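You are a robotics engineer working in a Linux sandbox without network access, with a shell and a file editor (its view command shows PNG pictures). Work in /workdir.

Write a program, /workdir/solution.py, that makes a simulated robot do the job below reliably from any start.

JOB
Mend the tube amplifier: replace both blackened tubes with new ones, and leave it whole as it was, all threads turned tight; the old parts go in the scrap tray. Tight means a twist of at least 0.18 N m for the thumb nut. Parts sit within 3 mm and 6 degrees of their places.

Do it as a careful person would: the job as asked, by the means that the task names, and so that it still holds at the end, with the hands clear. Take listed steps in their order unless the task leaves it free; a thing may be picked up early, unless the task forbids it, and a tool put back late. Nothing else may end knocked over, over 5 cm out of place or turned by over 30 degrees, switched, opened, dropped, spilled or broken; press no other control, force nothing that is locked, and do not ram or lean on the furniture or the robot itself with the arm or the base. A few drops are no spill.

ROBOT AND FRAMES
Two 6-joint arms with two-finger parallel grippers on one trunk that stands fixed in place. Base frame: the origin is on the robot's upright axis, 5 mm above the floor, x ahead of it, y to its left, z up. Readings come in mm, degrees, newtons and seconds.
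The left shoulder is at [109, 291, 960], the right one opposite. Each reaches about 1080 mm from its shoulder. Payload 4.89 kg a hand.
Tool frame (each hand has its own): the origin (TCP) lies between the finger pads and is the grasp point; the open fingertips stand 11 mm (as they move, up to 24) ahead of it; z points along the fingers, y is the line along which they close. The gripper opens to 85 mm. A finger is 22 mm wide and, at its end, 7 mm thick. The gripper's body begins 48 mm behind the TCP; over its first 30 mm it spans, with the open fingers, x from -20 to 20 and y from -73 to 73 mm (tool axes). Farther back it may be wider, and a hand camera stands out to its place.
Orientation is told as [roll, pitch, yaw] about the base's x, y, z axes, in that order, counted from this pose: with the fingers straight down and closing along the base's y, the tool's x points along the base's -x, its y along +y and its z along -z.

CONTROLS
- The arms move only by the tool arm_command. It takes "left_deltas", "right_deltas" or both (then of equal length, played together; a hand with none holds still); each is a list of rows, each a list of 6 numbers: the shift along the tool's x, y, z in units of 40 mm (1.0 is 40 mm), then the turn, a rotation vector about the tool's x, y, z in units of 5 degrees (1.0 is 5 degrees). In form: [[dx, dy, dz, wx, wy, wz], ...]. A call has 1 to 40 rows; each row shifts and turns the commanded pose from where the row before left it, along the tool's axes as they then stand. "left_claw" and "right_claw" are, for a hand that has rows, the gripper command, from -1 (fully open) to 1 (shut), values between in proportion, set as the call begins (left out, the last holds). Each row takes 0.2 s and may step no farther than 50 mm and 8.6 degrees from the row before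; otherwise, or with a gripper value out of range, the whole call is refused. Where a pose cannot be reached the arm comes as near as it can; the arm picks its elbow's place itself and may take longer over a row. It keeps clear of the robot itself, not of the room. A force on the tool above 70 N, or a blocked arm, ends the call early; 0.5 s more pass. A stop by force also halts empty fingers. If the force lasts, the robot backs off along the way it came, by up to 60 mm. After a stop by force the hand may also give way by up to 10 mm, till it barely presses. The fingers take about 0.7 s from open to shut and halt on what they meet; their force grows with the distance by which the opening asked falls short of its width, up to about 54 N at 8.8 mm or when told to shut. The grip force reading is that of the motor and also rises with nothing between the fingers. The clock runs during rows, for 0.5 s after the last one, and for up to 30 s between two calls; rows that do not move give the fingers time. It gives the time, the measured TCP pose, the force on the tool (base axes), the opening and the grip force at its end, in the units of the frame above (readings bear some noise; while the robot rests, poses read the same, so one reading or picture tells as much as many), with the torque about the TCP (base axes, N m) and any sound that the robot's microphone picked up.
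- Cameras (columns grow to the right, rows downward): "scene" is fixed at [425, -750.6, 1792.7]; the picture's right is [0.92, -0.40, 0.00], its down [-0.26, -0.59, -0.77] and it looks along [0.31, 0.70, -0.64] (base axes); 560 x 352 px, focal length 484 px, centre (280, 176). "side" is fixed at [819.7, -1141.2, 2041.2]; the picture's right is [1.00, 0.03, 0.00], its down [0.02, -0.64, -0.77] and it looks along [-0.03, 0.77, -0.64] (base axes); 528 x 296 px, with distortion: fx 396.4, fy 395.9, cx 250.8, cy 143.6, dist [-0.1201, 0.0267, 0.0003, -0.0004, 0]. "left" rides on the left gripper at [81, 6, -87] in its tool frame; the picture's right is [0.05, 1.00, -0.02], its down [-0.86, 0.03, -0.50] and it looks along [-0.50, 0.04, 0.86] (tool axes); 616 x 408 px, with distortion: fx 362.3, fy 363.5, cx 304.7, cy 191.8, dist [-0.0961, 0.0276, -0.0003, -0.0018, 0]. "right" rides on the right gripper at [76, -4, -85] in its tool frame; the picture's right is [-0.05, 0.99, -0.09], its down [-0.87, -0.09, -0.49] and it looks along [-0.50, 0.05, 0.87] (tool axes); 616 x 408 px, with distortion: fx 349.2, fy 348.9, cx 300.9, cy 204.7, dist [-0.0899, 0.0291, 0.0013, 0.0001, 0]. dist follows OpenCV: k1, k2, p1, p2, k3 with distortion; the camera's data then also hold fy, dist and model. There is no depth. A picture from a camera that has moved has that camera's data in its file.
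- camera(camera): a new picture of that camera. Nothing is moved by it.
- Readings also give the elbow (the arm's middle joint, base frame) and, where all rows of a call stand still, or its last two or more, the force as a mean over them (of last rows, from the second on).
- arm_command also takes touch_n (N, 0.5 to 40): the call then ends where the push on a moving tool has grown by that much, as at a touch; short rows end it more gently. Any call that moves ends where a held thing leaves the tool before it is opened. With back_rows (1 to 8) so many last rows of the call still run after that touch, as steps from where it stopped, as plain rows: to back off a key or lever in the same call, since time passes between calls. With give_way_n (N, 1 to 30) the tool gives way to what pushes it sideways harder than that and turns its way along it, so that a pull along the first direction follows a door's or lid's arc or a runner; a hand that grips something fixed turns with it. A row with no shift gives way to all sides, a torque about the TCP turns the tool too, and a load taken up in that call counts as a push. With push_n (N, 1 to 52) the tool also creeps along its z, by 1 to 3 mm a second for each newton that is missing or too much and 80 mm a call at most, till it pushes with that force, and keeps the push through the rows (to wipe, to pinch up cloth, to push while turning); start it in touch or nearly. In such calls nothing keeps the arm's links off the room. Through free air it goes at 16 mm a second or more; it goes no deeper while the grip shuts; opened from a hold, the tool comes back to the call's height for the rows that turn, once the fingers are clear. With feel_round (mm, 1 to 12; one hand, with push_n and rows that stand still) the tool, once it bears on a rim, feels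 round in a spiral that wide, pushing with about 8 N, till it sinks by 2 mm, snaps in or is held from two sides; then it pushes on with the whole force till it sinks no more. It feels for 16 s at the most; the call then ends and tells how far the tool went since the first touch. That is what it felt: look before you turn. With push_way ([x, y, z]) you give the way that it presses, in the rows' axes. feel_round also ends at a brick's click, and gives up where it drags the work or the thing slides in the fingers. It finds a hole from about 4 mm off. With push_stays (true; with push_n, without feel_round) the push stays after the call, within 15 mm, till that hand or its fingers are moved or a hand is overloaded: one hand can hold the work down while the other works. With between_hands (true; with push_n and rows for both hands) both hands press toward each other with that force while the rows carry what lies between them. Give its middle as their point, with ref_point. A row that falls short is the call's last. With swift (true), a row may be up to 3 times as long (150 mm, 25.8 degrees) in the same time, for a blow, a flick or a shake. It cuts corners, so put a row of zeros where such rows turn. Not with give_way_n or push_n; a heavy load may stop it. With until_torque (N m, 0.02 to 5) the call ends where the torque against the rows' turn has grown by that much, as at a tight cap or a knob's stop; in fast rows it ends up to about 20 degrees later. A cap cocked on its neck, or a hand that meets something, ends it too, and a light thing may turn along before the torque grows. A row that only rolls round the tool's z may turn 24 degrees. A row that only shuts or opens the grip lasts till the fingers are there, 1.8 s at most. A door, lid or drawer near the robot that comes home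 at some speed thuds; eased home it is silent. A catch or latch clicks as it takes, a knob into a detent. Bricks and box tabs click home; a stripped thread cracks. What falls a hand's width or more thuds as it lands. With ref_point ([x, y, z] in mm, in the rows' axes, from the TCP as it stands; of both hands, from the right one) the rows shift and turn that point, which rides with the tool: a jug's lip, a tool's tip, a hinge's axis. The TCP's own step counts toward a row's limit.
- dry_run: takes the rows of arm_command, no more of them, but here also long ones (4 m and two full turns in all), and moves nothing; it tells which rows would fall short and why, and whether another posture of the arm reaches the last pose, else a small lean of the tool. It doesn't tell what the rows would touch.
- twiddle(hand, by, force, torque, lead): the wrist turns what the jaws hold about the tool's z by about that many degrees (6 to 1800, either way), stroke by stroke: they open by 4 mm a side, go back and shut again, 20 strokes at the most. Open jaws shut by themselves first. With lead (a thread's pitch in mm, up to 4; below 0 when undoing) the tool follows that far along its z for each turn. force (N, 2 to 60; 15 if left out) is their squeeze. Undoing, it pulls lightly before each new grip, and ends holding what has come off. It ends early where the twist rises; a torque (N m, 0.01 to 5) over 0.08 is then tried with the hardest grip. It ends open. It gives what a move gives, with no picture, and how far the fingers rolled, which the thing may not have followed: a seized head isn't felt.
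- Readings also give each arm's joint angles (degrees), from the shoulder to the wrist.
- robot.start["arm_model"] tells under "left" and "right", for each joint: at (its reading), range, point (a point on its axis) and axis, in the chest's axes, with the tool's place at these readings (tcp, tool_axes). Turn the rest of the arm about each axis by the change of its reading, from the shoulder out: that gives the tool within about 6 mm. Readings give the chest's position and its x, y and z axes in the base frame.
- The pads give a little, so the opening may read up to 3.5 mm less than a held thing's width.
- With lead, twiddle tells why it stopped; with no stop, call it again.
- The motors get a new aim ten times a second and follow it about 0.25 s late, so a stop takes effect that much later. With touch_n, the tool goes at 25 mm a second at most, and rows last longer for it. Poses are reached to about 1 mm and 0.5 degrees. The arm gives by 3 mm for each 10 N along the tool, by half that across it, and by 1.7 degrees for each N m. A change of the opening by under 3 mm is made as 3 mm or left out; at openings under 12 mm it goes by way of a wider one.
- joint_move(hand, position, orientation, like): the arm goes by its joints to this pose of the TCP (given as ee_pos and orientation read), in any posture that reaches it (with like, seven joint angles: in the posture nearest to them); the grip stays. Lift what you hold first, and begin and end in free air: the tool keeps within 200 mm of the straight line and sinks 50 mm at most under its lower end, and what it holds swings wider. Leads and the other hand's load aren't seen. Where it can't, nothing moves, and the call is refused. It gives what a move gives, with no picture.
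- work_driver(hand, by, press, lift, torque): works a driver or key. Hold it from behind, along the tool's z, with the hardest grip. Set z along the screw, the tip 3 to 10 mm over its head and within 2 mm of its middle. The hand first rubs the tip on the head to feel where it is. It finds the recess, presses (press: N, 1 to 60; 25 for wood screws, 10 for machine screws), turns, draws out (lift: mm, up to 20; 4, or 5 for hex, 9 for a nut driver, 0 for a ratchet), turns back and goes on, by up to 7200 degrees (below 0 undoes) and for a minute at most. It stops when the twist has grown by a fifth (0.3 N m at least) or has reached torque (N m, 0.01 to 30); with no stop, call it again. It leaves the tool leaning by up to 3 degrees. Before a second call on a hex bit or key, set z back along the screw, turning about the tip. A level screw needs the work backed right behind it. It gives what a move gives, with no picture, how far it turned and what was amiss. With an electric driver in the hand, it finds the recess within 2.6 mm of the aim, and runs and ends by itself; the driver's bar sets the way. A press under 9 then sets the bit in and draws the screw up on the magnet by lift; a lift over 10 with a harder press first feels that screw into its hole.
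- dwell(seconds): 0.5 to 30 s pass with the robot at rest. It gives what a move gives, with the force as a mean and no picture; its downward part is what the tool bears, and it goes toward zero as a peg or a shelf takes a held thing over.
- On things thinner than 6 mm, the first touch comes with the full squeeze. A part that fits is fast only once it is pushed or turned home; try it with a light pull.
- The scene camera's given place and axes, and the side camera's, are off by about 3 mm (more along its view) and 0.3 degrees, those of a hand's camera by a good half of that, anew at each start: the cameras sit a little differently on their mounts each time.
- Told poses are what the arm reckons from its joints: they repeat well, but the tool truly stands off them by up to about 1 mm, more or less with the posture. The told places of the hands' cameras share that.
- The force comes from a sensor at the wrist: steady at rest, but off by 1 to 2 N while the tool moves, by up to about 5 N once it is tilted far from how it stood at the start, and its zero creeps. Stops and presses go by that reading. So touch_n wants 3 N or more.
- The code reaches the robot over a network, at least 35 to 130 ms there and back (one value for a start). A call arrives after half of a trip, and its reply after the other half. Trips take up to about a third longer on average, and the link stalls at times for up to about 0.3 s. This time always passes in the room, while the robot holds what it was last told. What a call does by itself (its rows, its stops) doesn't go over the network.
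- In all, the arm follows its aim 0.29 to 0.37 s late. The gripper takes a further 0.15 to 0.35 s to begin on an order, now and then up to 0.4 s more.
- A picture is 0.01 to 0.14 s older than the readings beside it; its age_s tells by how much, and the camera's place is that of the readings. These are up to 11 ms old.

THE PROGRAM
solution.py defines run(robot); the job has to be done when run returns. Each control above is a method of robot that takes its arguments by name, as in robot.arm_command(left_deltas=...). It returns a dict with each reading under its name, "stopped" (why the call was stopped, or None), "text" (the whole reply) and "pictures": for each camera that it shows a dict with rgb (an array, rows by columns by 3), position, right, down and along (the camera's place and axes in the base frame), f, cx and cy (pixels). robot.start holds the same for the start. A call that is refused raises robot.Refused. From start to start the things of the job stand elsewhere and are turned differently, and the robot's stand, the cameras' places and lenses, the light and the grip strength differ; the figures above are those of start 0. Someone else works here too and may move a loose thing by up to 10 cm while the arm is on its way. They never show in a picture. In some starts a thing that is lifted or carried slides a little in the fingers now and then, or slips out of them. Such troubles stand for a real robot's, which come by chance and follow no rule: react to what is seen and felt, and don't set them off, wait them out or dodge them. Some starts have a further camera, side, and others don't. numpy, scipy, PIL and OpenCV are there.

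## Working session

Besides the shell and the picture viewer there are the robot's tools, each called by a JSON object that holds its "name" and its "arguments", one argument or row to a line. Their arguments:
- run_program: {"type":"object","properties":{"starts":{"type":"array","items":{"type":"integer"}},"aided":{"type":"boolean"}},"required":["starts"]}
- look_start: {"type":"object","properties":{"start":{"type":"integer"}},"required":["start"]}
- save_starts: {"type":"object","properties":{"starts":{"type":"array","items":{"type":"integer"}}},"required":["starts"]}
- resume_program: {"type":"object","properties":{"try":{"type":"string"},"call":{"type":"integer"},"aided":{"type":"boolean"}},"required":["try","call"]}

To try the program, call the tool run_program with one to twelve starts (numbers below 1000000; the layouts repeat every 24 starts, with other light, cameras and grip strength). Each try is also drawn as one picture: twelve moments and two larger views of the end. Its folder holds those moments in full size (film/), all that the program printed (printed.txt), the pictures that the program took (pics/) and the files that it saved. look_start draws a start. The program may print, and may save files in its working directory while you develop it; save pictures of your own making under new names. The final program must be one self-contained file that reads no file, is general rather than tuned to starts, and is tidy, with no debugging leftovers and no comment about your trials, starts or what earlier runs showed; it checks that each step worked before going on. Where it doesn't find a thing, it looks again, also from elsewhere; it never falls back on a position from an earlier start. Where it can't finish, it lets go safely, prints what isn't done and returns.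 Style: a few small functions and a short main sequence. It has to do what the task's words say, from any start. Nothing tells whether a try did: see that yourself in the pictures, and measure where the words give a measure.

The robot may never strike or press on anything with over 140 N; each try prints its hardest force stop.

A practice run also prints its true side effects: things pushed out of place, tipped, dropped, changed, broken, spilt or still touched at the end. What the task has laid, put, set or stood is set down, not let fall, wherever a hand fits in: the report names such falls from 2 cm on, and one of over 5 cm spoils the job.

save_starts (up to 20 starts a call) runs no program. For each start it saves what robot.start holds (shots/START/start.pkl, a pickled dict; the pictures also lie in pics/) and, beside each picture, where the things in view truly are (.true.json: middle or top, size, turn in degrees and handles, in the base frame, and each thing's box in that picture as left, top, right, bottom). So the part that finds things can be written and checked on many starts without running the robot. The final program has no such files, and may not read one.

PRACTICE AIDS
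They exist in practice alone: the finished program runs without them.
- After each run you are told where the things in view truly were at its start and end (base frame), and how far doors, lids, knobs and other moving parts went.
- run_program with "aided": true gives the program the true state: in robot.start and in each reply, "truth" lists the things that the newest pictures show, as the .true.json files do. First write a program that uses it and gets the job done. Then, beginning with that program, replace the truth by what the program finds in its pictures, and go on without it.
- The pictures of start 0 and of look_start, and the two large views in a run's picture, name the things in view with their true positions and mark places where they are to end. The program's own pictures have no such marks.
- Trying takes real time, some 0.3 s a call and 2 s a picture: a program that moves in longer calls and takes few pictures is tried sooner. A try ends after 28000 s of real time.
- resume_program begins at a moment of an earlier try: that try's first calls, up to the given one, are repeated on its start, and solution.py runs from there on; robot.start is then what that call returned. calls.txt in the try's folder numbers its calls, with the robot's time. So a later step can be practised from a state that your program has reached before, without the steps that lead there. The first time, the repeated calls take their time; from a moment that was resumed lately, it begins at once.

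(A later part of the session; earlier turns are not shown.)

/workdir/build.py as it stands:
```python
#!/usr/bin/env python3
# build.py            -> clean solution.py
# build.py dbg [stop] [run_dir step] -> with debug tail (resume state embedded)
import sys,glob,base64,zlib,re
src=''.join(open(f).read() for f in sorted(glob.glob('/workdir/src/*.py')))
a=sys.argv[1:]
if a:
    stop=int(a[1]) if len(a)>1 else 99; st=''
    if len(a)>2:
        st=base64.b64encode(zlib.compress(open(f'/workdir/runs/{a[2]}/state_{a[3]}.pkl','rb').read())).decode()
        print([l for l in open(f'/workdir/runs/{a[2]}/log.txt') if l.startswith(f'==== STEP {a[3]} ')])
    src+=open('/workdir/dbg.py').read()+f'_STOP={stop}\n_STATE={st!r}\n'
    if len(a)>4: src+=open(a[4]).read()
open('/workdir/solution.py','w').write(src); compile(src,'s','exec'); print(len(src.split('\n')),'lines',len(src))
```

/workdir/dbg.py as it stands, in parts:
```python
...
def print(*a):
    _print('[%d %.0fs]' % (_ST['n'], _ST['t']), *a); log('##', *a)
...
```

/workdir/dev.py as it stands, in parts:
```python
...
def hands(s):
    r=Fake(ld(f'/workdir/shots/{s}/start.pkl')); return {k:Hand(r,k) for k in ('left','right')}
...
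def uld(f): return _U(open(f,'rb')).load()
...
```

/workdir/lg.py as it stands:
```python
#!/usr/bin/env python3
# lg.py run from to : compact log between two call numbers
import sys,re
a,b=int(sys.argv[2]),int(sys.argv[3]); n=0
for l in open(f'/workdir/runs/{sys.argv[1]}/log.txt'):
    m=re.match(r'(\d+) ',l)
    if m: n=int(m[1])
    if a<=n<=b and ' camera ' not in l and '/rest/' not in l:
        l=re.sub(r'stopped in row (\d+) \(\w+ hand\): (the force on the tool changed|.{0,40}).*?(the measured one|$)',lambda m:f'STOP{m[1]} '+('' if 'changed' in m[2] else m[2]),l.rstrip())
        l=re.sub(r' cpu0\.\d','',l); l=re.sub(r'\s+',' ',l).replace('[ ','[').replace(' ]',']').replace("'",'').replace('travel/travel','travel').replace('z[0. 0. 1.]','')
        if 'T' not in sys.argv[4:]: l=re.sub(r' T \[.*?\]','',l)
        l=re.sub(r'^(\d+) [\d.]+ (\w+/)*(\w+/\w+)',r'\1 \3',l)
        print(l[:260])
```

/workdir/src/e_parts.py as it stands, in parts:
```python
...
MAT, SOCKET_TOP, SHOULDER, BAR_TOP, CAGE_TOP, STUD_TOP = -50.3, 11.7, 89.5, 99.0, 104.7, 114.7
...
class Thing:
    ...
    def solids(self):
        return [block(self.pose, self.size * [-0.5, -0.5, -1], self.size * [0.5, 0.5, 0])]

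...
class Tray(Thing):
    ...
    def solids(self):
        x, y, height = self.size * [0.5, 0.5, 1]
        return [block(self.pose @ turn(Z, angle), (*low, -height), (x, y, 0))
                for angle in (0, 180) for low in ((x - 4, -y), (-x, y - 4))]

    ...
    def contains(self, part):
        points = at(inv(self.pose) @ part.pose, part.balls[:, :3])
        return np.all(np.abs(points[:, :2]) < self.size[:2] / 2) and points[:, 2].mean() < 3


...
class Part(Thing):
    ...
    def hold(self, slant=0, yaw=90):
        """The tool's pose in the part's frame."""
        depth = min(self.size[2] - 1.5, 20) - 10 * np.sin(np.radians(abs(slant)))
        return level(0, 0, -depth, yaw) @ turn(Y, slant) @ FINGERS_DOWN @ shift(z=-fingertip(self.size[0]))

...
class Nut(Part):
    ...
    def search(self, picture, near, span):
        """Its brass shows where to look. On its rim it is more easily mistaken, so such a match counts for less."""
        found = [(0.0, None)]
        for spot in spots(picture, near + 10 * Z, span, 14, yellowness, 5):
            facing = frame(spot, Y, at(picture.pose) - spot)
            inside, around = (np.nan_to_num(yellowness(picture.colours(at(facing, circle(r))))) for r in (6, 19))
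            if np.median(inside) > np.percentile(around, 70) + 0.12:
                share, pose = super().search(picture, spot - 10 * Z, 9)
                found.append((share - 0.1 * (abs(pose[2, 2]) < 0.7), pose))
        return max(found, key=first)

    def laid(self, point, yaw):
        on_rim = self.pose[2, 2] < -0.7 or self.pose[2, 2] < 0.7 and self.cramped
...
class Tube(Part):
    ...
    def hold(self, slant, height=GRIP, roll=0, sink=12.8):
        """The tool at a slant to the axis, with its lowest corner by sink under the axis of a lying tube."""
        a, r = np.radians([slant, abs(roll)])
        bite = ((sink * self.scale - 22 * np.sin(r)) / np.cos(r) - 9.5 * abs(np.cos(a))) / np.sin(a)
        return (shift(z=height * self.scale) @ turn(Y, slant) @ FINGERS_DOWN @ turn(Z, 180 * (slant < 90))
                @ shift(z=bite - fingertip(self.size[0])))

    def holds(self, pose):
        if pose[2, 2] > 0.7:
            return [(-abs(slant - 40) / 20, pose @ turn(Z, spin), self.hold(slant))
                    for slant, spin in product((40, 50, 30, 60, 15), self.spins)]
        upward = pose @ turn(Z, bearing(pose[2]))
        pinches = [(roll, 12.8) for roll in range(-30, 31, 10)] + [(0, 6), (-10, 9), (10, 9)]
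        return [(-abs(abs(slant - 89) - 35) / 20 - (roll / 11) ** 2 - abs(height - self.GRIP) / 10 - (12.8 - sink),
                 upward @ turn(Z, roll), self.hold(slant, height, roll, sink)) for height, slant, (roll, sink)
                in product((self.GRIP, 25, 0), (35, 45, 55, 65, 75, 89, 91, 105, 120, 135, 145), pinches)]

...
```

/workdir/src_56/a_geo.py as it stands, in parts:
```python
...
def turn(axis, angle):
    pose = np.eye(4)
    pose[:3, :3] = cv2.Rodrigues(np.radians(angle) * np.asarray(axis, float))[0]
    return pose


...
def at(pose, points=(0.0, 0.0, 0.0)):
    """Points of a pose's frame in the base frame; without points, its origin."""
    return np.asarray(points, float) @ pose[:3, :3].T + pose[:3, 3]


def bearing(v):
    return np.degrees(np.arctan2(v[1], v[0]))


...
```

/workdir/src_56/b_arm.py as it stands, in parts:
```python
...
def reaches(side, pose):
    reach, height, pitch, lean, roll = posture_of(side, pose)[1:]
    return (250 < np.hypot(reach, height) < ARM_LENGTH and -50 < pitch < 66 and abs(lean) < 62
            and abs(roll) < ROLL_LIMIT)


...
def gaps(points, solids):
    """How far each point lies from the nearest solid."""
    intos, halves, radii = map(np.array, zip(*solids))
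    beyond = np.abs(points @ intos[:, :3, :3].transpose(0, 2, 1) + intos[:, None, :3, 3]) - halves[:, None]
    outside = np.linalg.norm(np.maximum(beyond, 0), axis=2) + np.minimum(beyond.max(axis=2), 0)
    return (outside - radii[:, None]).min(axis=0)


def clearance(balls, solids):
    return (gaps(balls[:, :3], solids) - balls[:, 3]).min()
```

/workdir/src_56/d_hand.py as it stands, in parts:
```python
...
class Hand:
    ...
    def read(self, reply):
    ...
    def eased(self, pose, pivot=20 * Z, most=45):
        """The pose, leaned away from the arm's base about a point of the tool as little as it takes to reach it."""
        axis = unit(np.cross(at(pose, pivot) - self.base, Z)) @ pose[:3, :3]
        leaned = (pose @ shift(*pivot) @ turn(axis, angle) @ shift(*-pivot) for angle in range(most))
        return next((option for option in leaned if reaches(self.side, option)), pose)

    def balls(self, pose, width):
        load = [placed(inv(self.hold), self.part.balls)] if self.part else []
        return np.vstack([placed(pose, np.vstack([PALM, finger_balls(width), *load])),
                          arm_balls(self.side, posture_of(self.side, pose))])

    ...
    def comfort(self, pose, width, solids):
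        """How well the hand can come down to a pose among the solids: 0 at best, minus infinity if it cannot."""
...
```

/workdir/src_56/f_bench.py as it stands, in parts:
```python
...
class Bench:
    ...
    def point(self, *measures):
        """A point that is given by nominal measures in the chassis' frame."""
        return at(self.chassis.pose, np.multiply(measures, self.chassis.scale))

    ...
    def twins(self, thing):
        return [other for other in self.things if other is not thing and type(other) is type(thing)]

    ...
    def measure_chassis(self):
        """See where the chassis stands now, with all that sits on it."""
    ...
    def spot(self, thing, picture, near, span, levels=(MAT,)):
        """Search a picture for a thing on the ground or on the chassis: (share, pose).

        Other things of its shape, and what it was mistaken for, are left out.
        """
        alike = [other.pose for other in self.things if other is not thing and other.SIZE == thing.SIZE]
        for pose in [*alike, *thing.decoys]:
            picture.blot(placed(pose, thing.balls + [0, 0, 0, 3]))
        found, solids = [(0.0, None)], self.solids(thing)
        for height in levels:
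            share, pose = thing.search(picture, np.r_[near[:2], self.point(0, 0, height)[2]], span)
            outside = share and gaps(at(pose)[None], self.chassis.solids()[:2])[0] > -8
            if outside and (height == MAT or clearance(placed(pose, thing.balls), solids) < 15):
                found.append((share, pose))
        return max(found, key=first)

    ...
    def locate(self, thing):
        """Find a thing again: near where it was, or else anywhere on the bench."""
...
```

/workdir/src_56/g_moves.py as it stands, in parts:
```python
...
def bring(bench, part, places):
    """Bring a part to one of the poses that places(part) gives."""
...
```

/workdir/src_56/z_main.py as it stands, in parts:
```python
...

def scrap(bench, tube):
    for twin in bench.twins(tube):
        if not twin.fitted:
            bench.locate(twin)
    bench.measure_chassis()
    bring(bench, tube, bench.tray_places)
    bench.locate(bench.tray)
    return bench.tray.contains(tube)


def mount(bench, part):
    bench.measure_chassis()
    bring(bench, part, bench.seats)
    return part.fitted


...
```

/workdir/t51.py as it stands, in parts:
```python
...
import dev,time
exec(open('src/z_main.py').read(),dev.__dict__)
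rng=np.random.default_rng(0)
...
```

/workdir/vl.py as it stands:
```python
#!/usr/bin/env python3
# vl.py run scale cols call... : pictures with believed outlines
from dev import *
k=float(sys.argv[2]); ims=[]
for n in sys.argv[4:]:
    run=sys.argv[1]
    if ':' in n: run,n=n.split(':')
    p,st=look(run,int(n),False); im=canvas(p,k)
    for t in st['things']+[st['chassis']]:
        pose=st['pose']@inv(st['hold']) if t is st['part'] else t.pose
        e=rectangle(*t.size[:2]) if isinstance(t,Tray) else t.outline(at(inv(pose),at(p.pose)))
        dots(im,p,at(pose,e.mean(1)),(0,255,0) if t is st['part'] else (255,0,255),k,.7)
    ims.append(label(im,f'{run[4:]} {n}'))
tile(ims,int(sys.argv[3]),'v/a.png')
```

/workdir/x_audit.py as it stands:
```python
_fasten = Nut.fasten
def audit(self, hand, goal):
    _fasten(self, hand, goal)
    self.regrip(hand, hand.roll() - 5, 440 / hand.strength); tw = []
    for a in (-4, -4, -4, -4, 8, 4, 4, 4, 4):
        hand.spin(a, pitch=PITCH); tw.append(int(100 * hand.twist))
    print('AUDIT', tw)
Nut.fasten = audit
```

View /workdir/runs/056_start181/film.png

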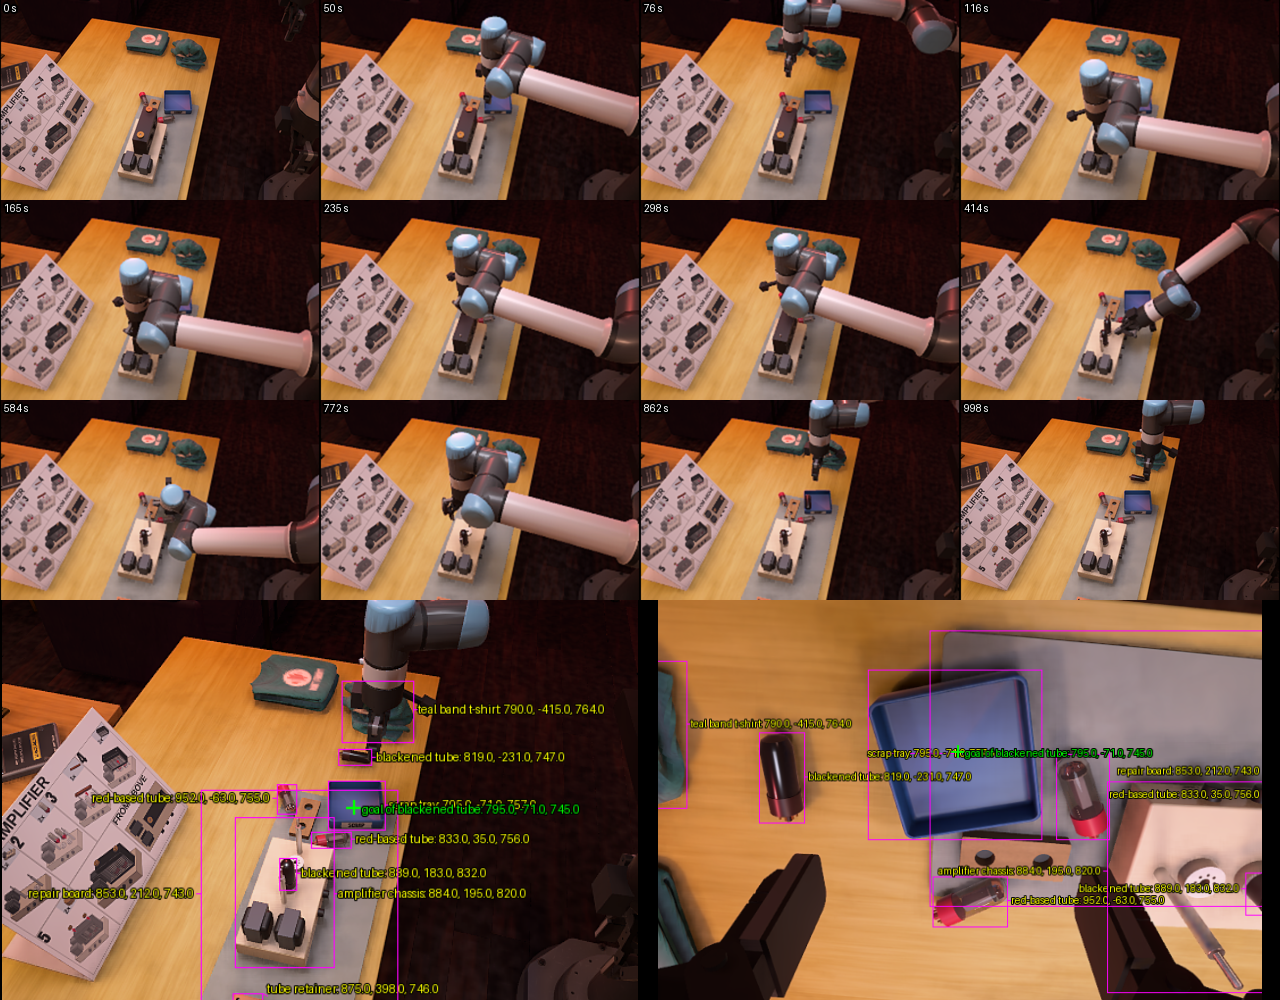

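```bash
cd /workdir && python3 vl.py 056_start181 0.8 3 220 222 231 && ./lg.py 056_start181 252 391 | grep -E "spot|##|plan|stroke" | cut -c1-170 | head -50
```

```text
 spot blackened tube 0.89 [841.3 -75.9 748.] y-75.0 z[-0.24 0.97 0.06] cpu2.1
 plan blackened tube ()
 plan blackened tube ()
## Trying anew, as neither hand can get at the blackened tube
 spot blackened tube 0.87 [840.8 -74.7 748.1] y-75.5 z[-0.24 0.97 0.05] cpu1.7
 plan blackened tube ()
 plan blackened tube ()
## Trying anew, as neither hand can get at the blackened tube
 spot blackened tube 0.79 [839.1 -82.2 758.] y-78.0 z[-0.22 0.97 0.03] cpu1.9
 plan blackened tube ()
 plan blackened tube -56.0 left slant 65 take [36.9 -4.3 118.3] put [21. 13.9 -147.9] at [838.8 -232.4 755.4] y-2.6 z[-1. 0.04 0.]
 spot blackened tube 0.76 [839. -82. 758.7] y-77.6 z[-0.22 0.97 0.04] cpu1.9
 plan blackened tube ()
 plan blackened tube -27.3 left slant 65 take [36.5 -3.9 118.1] put [21. 13.9 -147.9] at [838.8 -232.4 755.4] y-2.6 z[-1. 0.04 0.]
 plan blackened tube ()
 plan blackened tube -21.8 left slant 65 take [36.8 -2. 120.9] put [21. 13.9 -147.9] at [838.8 -232.4 755.4] y-2.6 z[-1. 0.04 0.]
## Trying anew, as the fingers have missed the blackened tube
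 spot blackened tube 0.92 [841.1 -79.7 762.4] y-79.7 z[-0.18 0.98 0.06] cpu1.9
 plan blackened tube ()
 plan blackened tube -15.6 right slant 65 take [22.8 28.8 -73.1] put [-7.2 24. -72.8] at [838.8 -250.4 755.3] y-92.5 z[0.04 1. 0.]
 plan blackened tube ()
 plan blackened tube ()
## Trying anew, as neither hand can get at the blackened tube
 spot blackened tube 0.63 [841.9 -82.9 749.3] y-77.1 z[-0.24 0.97 0.01] cpu1.8
 plan blackened tube ()
 plan blackened tube -15.0 left slant 55 take [41.7 -15.4 117.3] put [29.6 19.6 -149.4] at [838.8 -232.4 755.4] y-2.5 z[-1. 0.04 0.]
 plan blackened tube ()
 plan blackened tube ()
## Trying anew, as neither hand can get at the blackened tube
 spot blackened tube 0.72 [841.4 -83.4 750.2] y-77.2 z[-0.23 0.97 0.02] cpu1.9
 plan blackened tube ()
 plan blackened tube ()
## Trying anew, as neither hand can get at the blackened tube
 spot blackened tube 0.65 [842.4 -72.8 745.8] y-77.7 z[-0.2 0.98 0.06] cpu2.3
 spot blackened tube 0.67 [842. -83.1 749.7] y-76.4 z[-0.25 0.97 0.02] cpu2.6
 plan blackened tube ()
 plan blackened tube ()
## Trying anew, as neither hand can get at the blackened tube
 spot blackened tube 0.69 [843.9 -97.8 792.9] y-79.6 z[-0.18 0.98 0.02] cpu2.5
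 plan blackened tube -5.1 right slant 55 take [-0.7 35.1 -71.2] put [-11.5 33.3 -69.6] at [783.4 -95.3 760.7] y-79.4 z[-0.18 0.98 0.]
 plan blackened tube -5.2 right slant 55 take [-1.3 35. -70.2] put [-11.5 33.3 -69.6] at [783.4 -95.3 760.7] y-79.4 z[-0.18 0.98 0.]
## Trying anew, as the fingers have missed the blackened tube
 spot blackened tube 0.93 [840.1 -79.9 762.2] y-80.5 z[-0.15 0.99 0.03] cpu2.2
 plan blackened tube ()
 plan blackened tube -17.3 left slant 65 take [36.3 -7.5 113.7] put [21. 13.9 -147.9] at [838.8 -232.4 755.5] y-2.6 z[-1. 0.04 0.]
 plan blackened tube ()
 plan blackened tube -17.7 left slant 65 take [37.2 -2.8 120.7] put [21. 13.9 -147.9] at [838.8 -232.4 755.5] y-2.6 z[-1. 0.04 0.]
 spot scrap tray 1.00 [797. -70.2 772.1] y10.6 
## FAILED Traceback (most recent call last):
```

View /workdir/v/a.png

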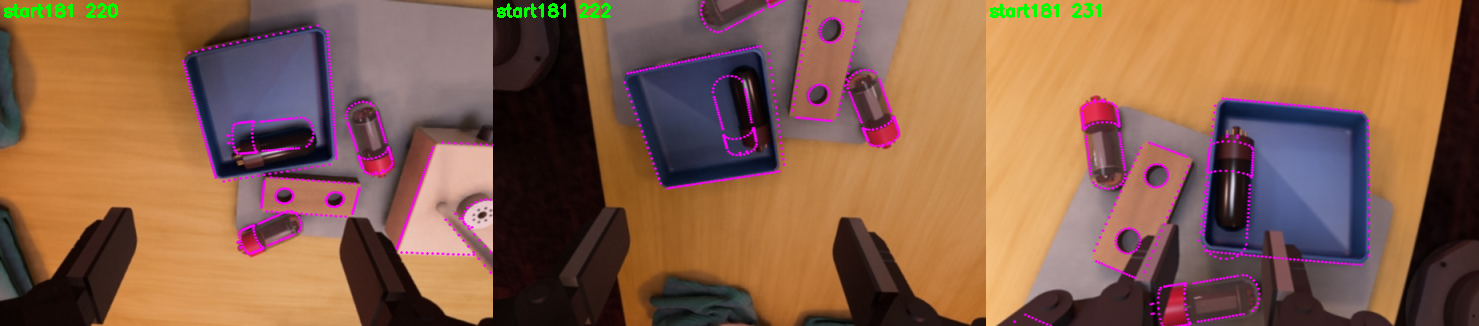

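```bash
cd /workdir && python3 - <<'E'
p='src/f_bench.py'; s=open(p).read()
old=s[s.index("            outside = share and gaps(at(pose)[None]"):s.index("        return max(found, key=first)\n\n    def note")]
new='''            if share and gaps(at(pose)[None], self.chassis.solids()[:2])[0] > -8:
                under = np.r_[at(pose, thing.balls[:, :3].mean(axis=0))[:2], self.point(0, 0, 0)[2]]
                found += [(share, pose)] * int(height == MAT or gaps(under[None], solids)[0] < 6)
'''
s=s.replace(old,new); open(p,'w').write(s)
p='src/z_main.py'; s=open(p).read()
old=s[s.index("def scrap("):s.index("def mount(")]
new='''def scrap(bench, tube):
    for each in (*bench.twins(tube), tube):
        if not each.fitted:
            bench.locate(each)
    if not bench.tray.contains(tube):
        bench.measure_chassis()
        bring(bench, tube, bench.tray_places)
    bench.locate(bench.tray)
    return bench.tray.contains(tube)


'''
s=s.replace(old,new); open(p,'w').write(s)
p='src/e_parts.py'; s=open(p).read()
s=s.replace("< self.size[:2] / 2) and points","< self.size[:2] / 2 + 3) and points"); open(p,'w').write(s)
E
./lg.py 056_start182 292 400 | grep -vE "refit chassis|measure_chassis|view/travel" | cut -c1-200 | head -90
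```

```text
292 rise/move l 4 -> [839. 374.5 918.8] [-0.1 -48.4 -105.4] F [1. -0.1 1.3] w 36.4 g 0.0
293 release/move l 3 -> [846.4 400. 942.5] [-0.1 -48.3 -105.4] F [0.9 -0.2 1.3] w 36.4 g 0.1
==== STEP 9 mount new tube call 293 t 663.4
 plan new tube ()
 plan new tube ()
## Trying anew, as neither hand can get at the new tube
298 recover/grip l 1 W85.0 -> [818.3 340.4 999.4] [0.2 -0.1 39.9] F [0.4 0.6 -0.2] w 85.2 g 0.1
299 rise/move l 5 -> [818.5 340.7 1044.1] [0.2 -0.1 39.9] F [0.3 0.6 -0.4] w 85.2 g 0.1
 plan new tube ()
 plan new tube ()
## Trying anew, as neither hand can get at the new tube
305 recover/grip l 1 W85.0 -> [818.7 340.7 999.3] [0.2 0. 39.8] F [0.4 0.7 -0.4] w 85.2 g 0.1
306 rise/move l 4 -> [818.8 340.9 1044.5] [0.2 0. 39.8] F [0.4 1. -0.3] w 85.2 g 0.1
 spot new tube 0.82 [1098.6 345.8 765.2] y86.9 z[-0.07 -0.99 0.08] cpu1.0
 refit new tube 0.80 [1098.9 346.5 764.6] y87.6 z[-0.05 -1. 0.04]
 plan new tube ()
 plan new tube ()
## Trying anew, as neither hand can get at the new tube
314 recover/grip l 1 W85.0 -> [1027.2 312.4 942.4] [-17.5 -3.5 75.4] F [0.4 1.1 0.4] w 85.2 g 0.1
315 rise/move l 5 -> [1026.6 312.7 986.2] [-20.6 -3.8 75.7] F [0.8 0.6 -0.3] w 85.2 g 0.0
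 spot new tube 0.73 [1098.6 345.7 765.5] y86.9 z[-0.07 -0.99 0.08] cpu1.1
 refit new tube 0.72 [1098.7 345.6 765.5] y86.7 z[-0.08 -0.99 0.09]
 spot new tube 0.81 [1096.8 350.7 765.4] y-91.7 z[-0.03 -1. -0.02] cpu1.5
 refit new tube 0.82 [1097.4 350.4 764.6] y29.5 z[-0.04 -1. 0.]
 plan new tube ()
 plan new tube ()
## Trying anew, as neither hand can get at the new tube
325 recover/grip l 1 W85.0 -> [1011.1 362.7 939.6] [2.5 -13.7 -15.4] F [0.6 0.6 -0.2] w 85.2 g 0.0
326 rise/move l 4 -> [1010.5 362.9 984.9] [3.1 -15.8 -15.6] F [0.5 0.4 -0.3] w 85.2 g 0.0
 spot new tube 0.87 [1099.7 351.4 764.7] y-91.5 z[-0.02 -1. -0.03] cpu1.4
 refit new tube 0.86 [1099.7 351.4 764.7] y-88.1 z[-0.02 -1. -0.03]
 plan new tube ()
 plan new tube -35.6 left slant 120 take [23.2 -33.8 76.9] put [0.5 -30. 91.1] at [690.4 -16. 769.3] y74.7 z[-0.26 -0.96 0.]
334 approach/travel l 26 W37.4 -> [1073.2 355.9 851.3] [-33.3 24.3 73.1] F [1.2 0.6 1.2] w 38.0 g 0.1
 refit new tube 0.84 [1098.5 349.1 764.7] y-92.3 z[-0.02 -1. -0.01]
 plan new tube ()
 plan new tube -29.0 left slant 120 take [23.1 -34.9 77.] put [0.5 -30. 91.1] at [690.4 -16. 769.3] y74.7 z[-0.26 -0.96 0.]
336 grasp/travel l 3 W37.4 -> [1085.3 336.9 818.4] [-37.5 24.2 71.4] F [1.1 0.8 1.3] w 38.0 g 0.0
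337 grasp/lower l 24 {touch_n: 4} -> [1086.4 337.4 779.8] [-37.9 24.1 70.6] F [0.5 1. 2.8] w 38.0 g 0.0 STOP16 
338 settle/move l 2 -> [1086.4 337.7 780.8] [-38.3 23.9 70.5] F [1. 0.6 1.2] w 38.0 g 0.1 STOP2 the arm was blocked; the commanded pose 
## Trying anew, as STOP2 the arm was blocked; the commanded pose 
339 recover/grip l 1 W42.0 -> [1086.4 337.7 780.8] [-38.3 23.9 70.5] F [0.8 0.6 1.5] w 42.0 g 0.1
340 rise/move l 4 -> [1086.5 337.8 825.9] [-38.3 23.9 70.5] F [1.2 0.9 1.1] w 42.0 g 0.0
 spot new tube 0.88 [1099.9 351.4 764.7] y-91.5 z[-0.02 -1. -0.03] cpu1.4
 refit new tube 0.89 [1099.9 351.5 764.7] y-91.5 z[-0.02 -1. -0.03]
 plan new tube ()
 plan new tube ()
## Trying anew, as neither hand can get at the new tube
348 recover/grip l 1 W85.0 -> [1043.5 397. 947.3] [20.8 4.1 -104.3] F [0.5 0.8 0.] w 84.8 g 0.1
349 rise/move l 5 -> [1042.8 396.8 991.8] [22.4 4.5 -104.1] F [0.4 0.8 -0.1] w 84.8 g 0.1
 spot new tube 0.79 [1097.3 350.7 765.4] y-91.8 z[-0.03 -1. -0.01] cpu1.7
 refit new tube 0.79 [1097.5 350.6 765.] y-91.8 z[-0.03 -1. -0.01]
 spot new tube 0.92 [1099.9 351. 764.6] y-91.5 z[-0.02 -1. -0.03] cpu1.3
 refit new tube 0.92 [1099.8 351.1 764.7] y-91.5 z[-0.02 -1. -0.03]
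 plan new tube ()
 plan new tube ()
## Trying anew, as neither hand can get at the new tube
359 recover/grip l 1 W85.0 -> [1044.2 398.1 947.] [20.7 4.2 -104.2] F [0.5 0.8 0.] w 84.8 g 0.1
360 rise/move l 4 -> [1043.8 398.5 991.4] [23.5 4.9 -104.] F [0.7 0.7 -0.1] w 84.8 g 0.0
 spot new tube 0.78 [1097.1 350.6 765.6] y-91.7 z[-0.03 -1. -0.02] cpu1.6
 refit new tube 0.78 [1097.4 350.5 765.1] y-91.7 z[-0.03 -1. -0.01]
 spot new tube 0.88 [1099.7 351.3 765.] y-91.5 z[-0.02 -1. -0.03] cpu1.5
 refit new tube 0.89 [1099.8 351.2 764.8] y-91.5 z[-0.02 -1. -0.03]
 plan new tube ()
 plan new tube ()
## Trying anew, as neither hand can get at the new tube
370 recover/grip l 1 W85.0 -> [1045.1 398.1 946.6] [20.5 4.2 -104.4] F [0.4 0.7 -0.4] w 84.8 g 0.1
371 rise/move l 5 -> [1044.1 398.4 991.5] [23.4 4.9 -104.2] F [1. 0.8 -0.6] w 84.8 g 0.1
 spot new tube 0.76 [1098.3 345.5 765.8] y86.7 z[-0.08 -0.99 0.08] cpu1.3
 refit new tube 0.68 [1098.9 346.6 764.7] y87.7 z[-0.05 -1. 0.03]
 spot new tube 0.79 [1096.9 350.6 765.3] y-91.7 z[-0.02 -1. -0.02] cpu1.5
 refit new tube 0.79 [1097.2 350.5 765.] y-94.6 z[-0.03 -1. -0.01]
 spot new tube 0.89 [1099.9 351.2 764.6] y-91.5 z[-0.02 -1. -0.02] cpu1.4
 refit new tube 0.90 [1099.9 351.4 764.9] y-91.5 z[-0.02 -1. -0.03]
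 plan new tube ()
 plan new tube -52.7 left slant 120 take [23.3 -33.8 77.1] put [0.5 -30. 91.1] at [690.4 -16. 769.2] y74.7 z[-0.26 -0.96 0.]
383 approach/travel l 27 W37.4 -> [1073. 355.6 851.5] [-33.2 24. 73.2] F [1. 0.6 1.2] w 38.0 g 0.0
 refit new tube 0.84 [1098.5 349.3 764.7] y-91.9 z[-0.02 -1. -0.01]
 plan new tube ()
 plan new tube -55.1 left slant 120 take [23.1 -34.7 77.1] put [0.5 -30. 91.1] at [690.4 -16. 769.2] y74.7 z[-0.26 -0.96 0.]
385 grasp/travel l 3 W37.4 -> [1085.3 337. 818.5] [-37.5 24.2 71.4] F [1. 0.8 1.4] w 38.0 g 0.0
386 grasp/lower l 24 {touch_n: 4} -> [1086.6 337.7 779.9] [-38. 24. 70.7] F [1.4 0.8 1.5] w 38.0 g 0.1 STOP15 the arm was blocked (forearm on somethin
387 settle/move l 2 -> [1086. 337.9 782.1] [-38.1 24. 70.7] F [1.2 -0.2 0.9] w 38.0 g 0.1
388 settle/move l 2 -> [1086.4 339.1 780.8] [-37.5 24.2 71.7] F [1. 0.6 1.] w 38.0 g 0.0
389 settle/move l 2 -> [1085.8 337.1 782.1] [-38.1 24. 70.5] F [0.9 0.3 1.1] w 38.0 g 0.1
390 grip/grip l 1 W22.4 -> [1085.5 337.3 782.5] [-38.2 24. 70.6] F [0.7 1. 3.1] w 28.4 g 29.6
391 rise/move l 5 -> [1085.5 334.2 821.7] [-37.8 23.7 70.7] F [1.2 0.6 1.1] w 28.4 g 29.4
 take part in tool [-21.5 0. 12.8] y0.0 z[0.86 0. 0.51]
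392 put/travel l 19 -> [686.6 -28.1 832.8] [0.2 30.7 74.7] F [0.7 -0.2 0.9] w 28.4 g 29.1
 check_hold True 0.89 part in tool [-24.1 0.1 17.9] y0.0 z[0.89 -0. 0.46] cpu1.2
```

```bash
cd /workdir && ./build.py dbg && cat t43.py | head -40
```

```text
1790 lines 87660
# monte carlo: part moved by up to 10 cm -> is there a plan?   t43.py steps n
from dev import *
import dev,time,collections
exec(open('src/z_main.py').read(),dev.__dict__)
rng=np.random.default_rng(0)
def cases(steps_,n):
    for f in sorted(glob.glob('runs/028*')+glob.glob('runs/032*')):
        for k in steps_:
            if not os.path.exists(f'{f}/state_{k}.pkl'): continue
            B,steps,_,_=uld(f'{f}/state_{k}.pkl'); part=steps[k][1]; p0=part.pose; c=0; part.mishaps=1; part.tries=1
            for _ in range(200):
                a=rng.uniform(0,6.283); part.pose=shift(*rng.uniform(30,100)*np.array([np.cos(a),np.sin(a)]))@shift(*at(p0))@turn(Z,rng.uniform(-15,15))@shift(*-at(p0))@p0
                if clearance(placed(part.pose,part.balls),B.solids(part))<4: continue
                yield f,k,B,part
                c+=1
                if c==n: break
if __name__=='__main__':
    res=collections.Counter()
    for f,k,B,part in cases(list(map(int,sys.argv[1].split(','))),int(sys.argv[2])):
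        solids=B.solids(part)
        ok=any(h.comfort(pose@hold,part.opening,solids)>-np.inf for m,pose,hold in sorted(part.holds(part.pose),key=first,reverse=True) for h in B.hands)
        res[k,ok]+=1
        if not ok and 'v' in sys.argv: q=inv(B.chassis.pose)@part.pose; print(f[-8:],k,at(q).round(),q[:2,2],'gap %.0f'%clearance(placed(part.pose,part.balls),solids),'dist %.0f'%np.linalg.norm(at(part.pose)-B.nearest_hand(at(part.pose)).base))
    print(sorted(res.items()))
```

```bash
cd /workdir && cat > t60.py <<'E'
from dev import *
import dev
exec(open('src/z_main.py').read(),dev.__dict__)
B,steps,_,_=uld('runs/056_start182/state_9.pkl'); part=steps[9][1]; h=B.hands[0]; solids=B.solids(part)
print(at(part.pose),part.pose[:3,2])
up=part.pose@turn(Z,bearing(part.pose[2])); res=[]
for height,slant,roll,sink in product((40,25,0),range(35,150,5),range(-45,46,5),(12.8,9)):
    p=up@turn(Z,roll)@part.hold(slant+.1,height,roll,sink)
    e=h.eased(p,most=5)
    if reaches('left',e): res.append((round(clearance(h.balls(e,part.opening)[-18:],solids),1),round(h.comfort(p,part.opening,solids),1),reaches('left',p),height,slant,roll,sink))
res=[r for r in res if r[1]>-1e9]
print(len(res))
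for r in sorted(res,key=lambda r:-r[1])[:25]: print(*r)
E
python3 t60.py; grep -n "is_tight\|HOLDING" src/*.py | head; sed -n '/^def scrap(/,/^def mount/p' src/z_main.py
```

```text
[1100.04  350.94  764.27] [-0.02 -1.   -0.03]
4
-2.5 -5.9 False 0 120 30 9
-3.0 -8.9 False 0 115 30 9
-5.5 -10.6 False 0 115 30 12.8
-6.7 -12.2 False 25 120 30 9
src/e_parts.py:10:TIGHT, HOLDING = 0.33, 0.23      # the twist in N m to which a nut is turned, and that which it must stand both ways
src/e_parts.py:356:    def is_tight(self, hand):
src/e_parts.py:358:        return min(self.resistance(hand, -5, HOLDING), self.resistance(hand, 5)) > HOLDING
src/e_parts.py:370:            if twist > TIGHT and self.is_tight(hand):
def scrap(bench, tube):
    for each in (*bench.twins(tube), tube):
        if not each.fitted:
            bench.locate(each)
    if not bench.tray.contains(tube):
        bench.measure_chassis()
        bring(bench, tube, bench.tray_places)
    bench.locate(bench.tray)
    return bench.tray.contains(tube)


def mount(bench, part):
```

```bash
cd /workdir && python3 - <<'E'
p='src/e_parts.py'; s=open(p).read()
old="[(roll, 12.8) for roll in range(-30, 31, 10)] + [(0, 6), (-10, 9), (10, 9)]"
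assert old in s
s=s.replace(old,"[*product(range(-30, 31, 10), (12.8, 9)), (0, 6)]"); open(p,'w').write(s)
E
./build.py dbg && cat x_audit.py >> solution.py && cp -r src src_57
```

```text
1790 lines 87634
```

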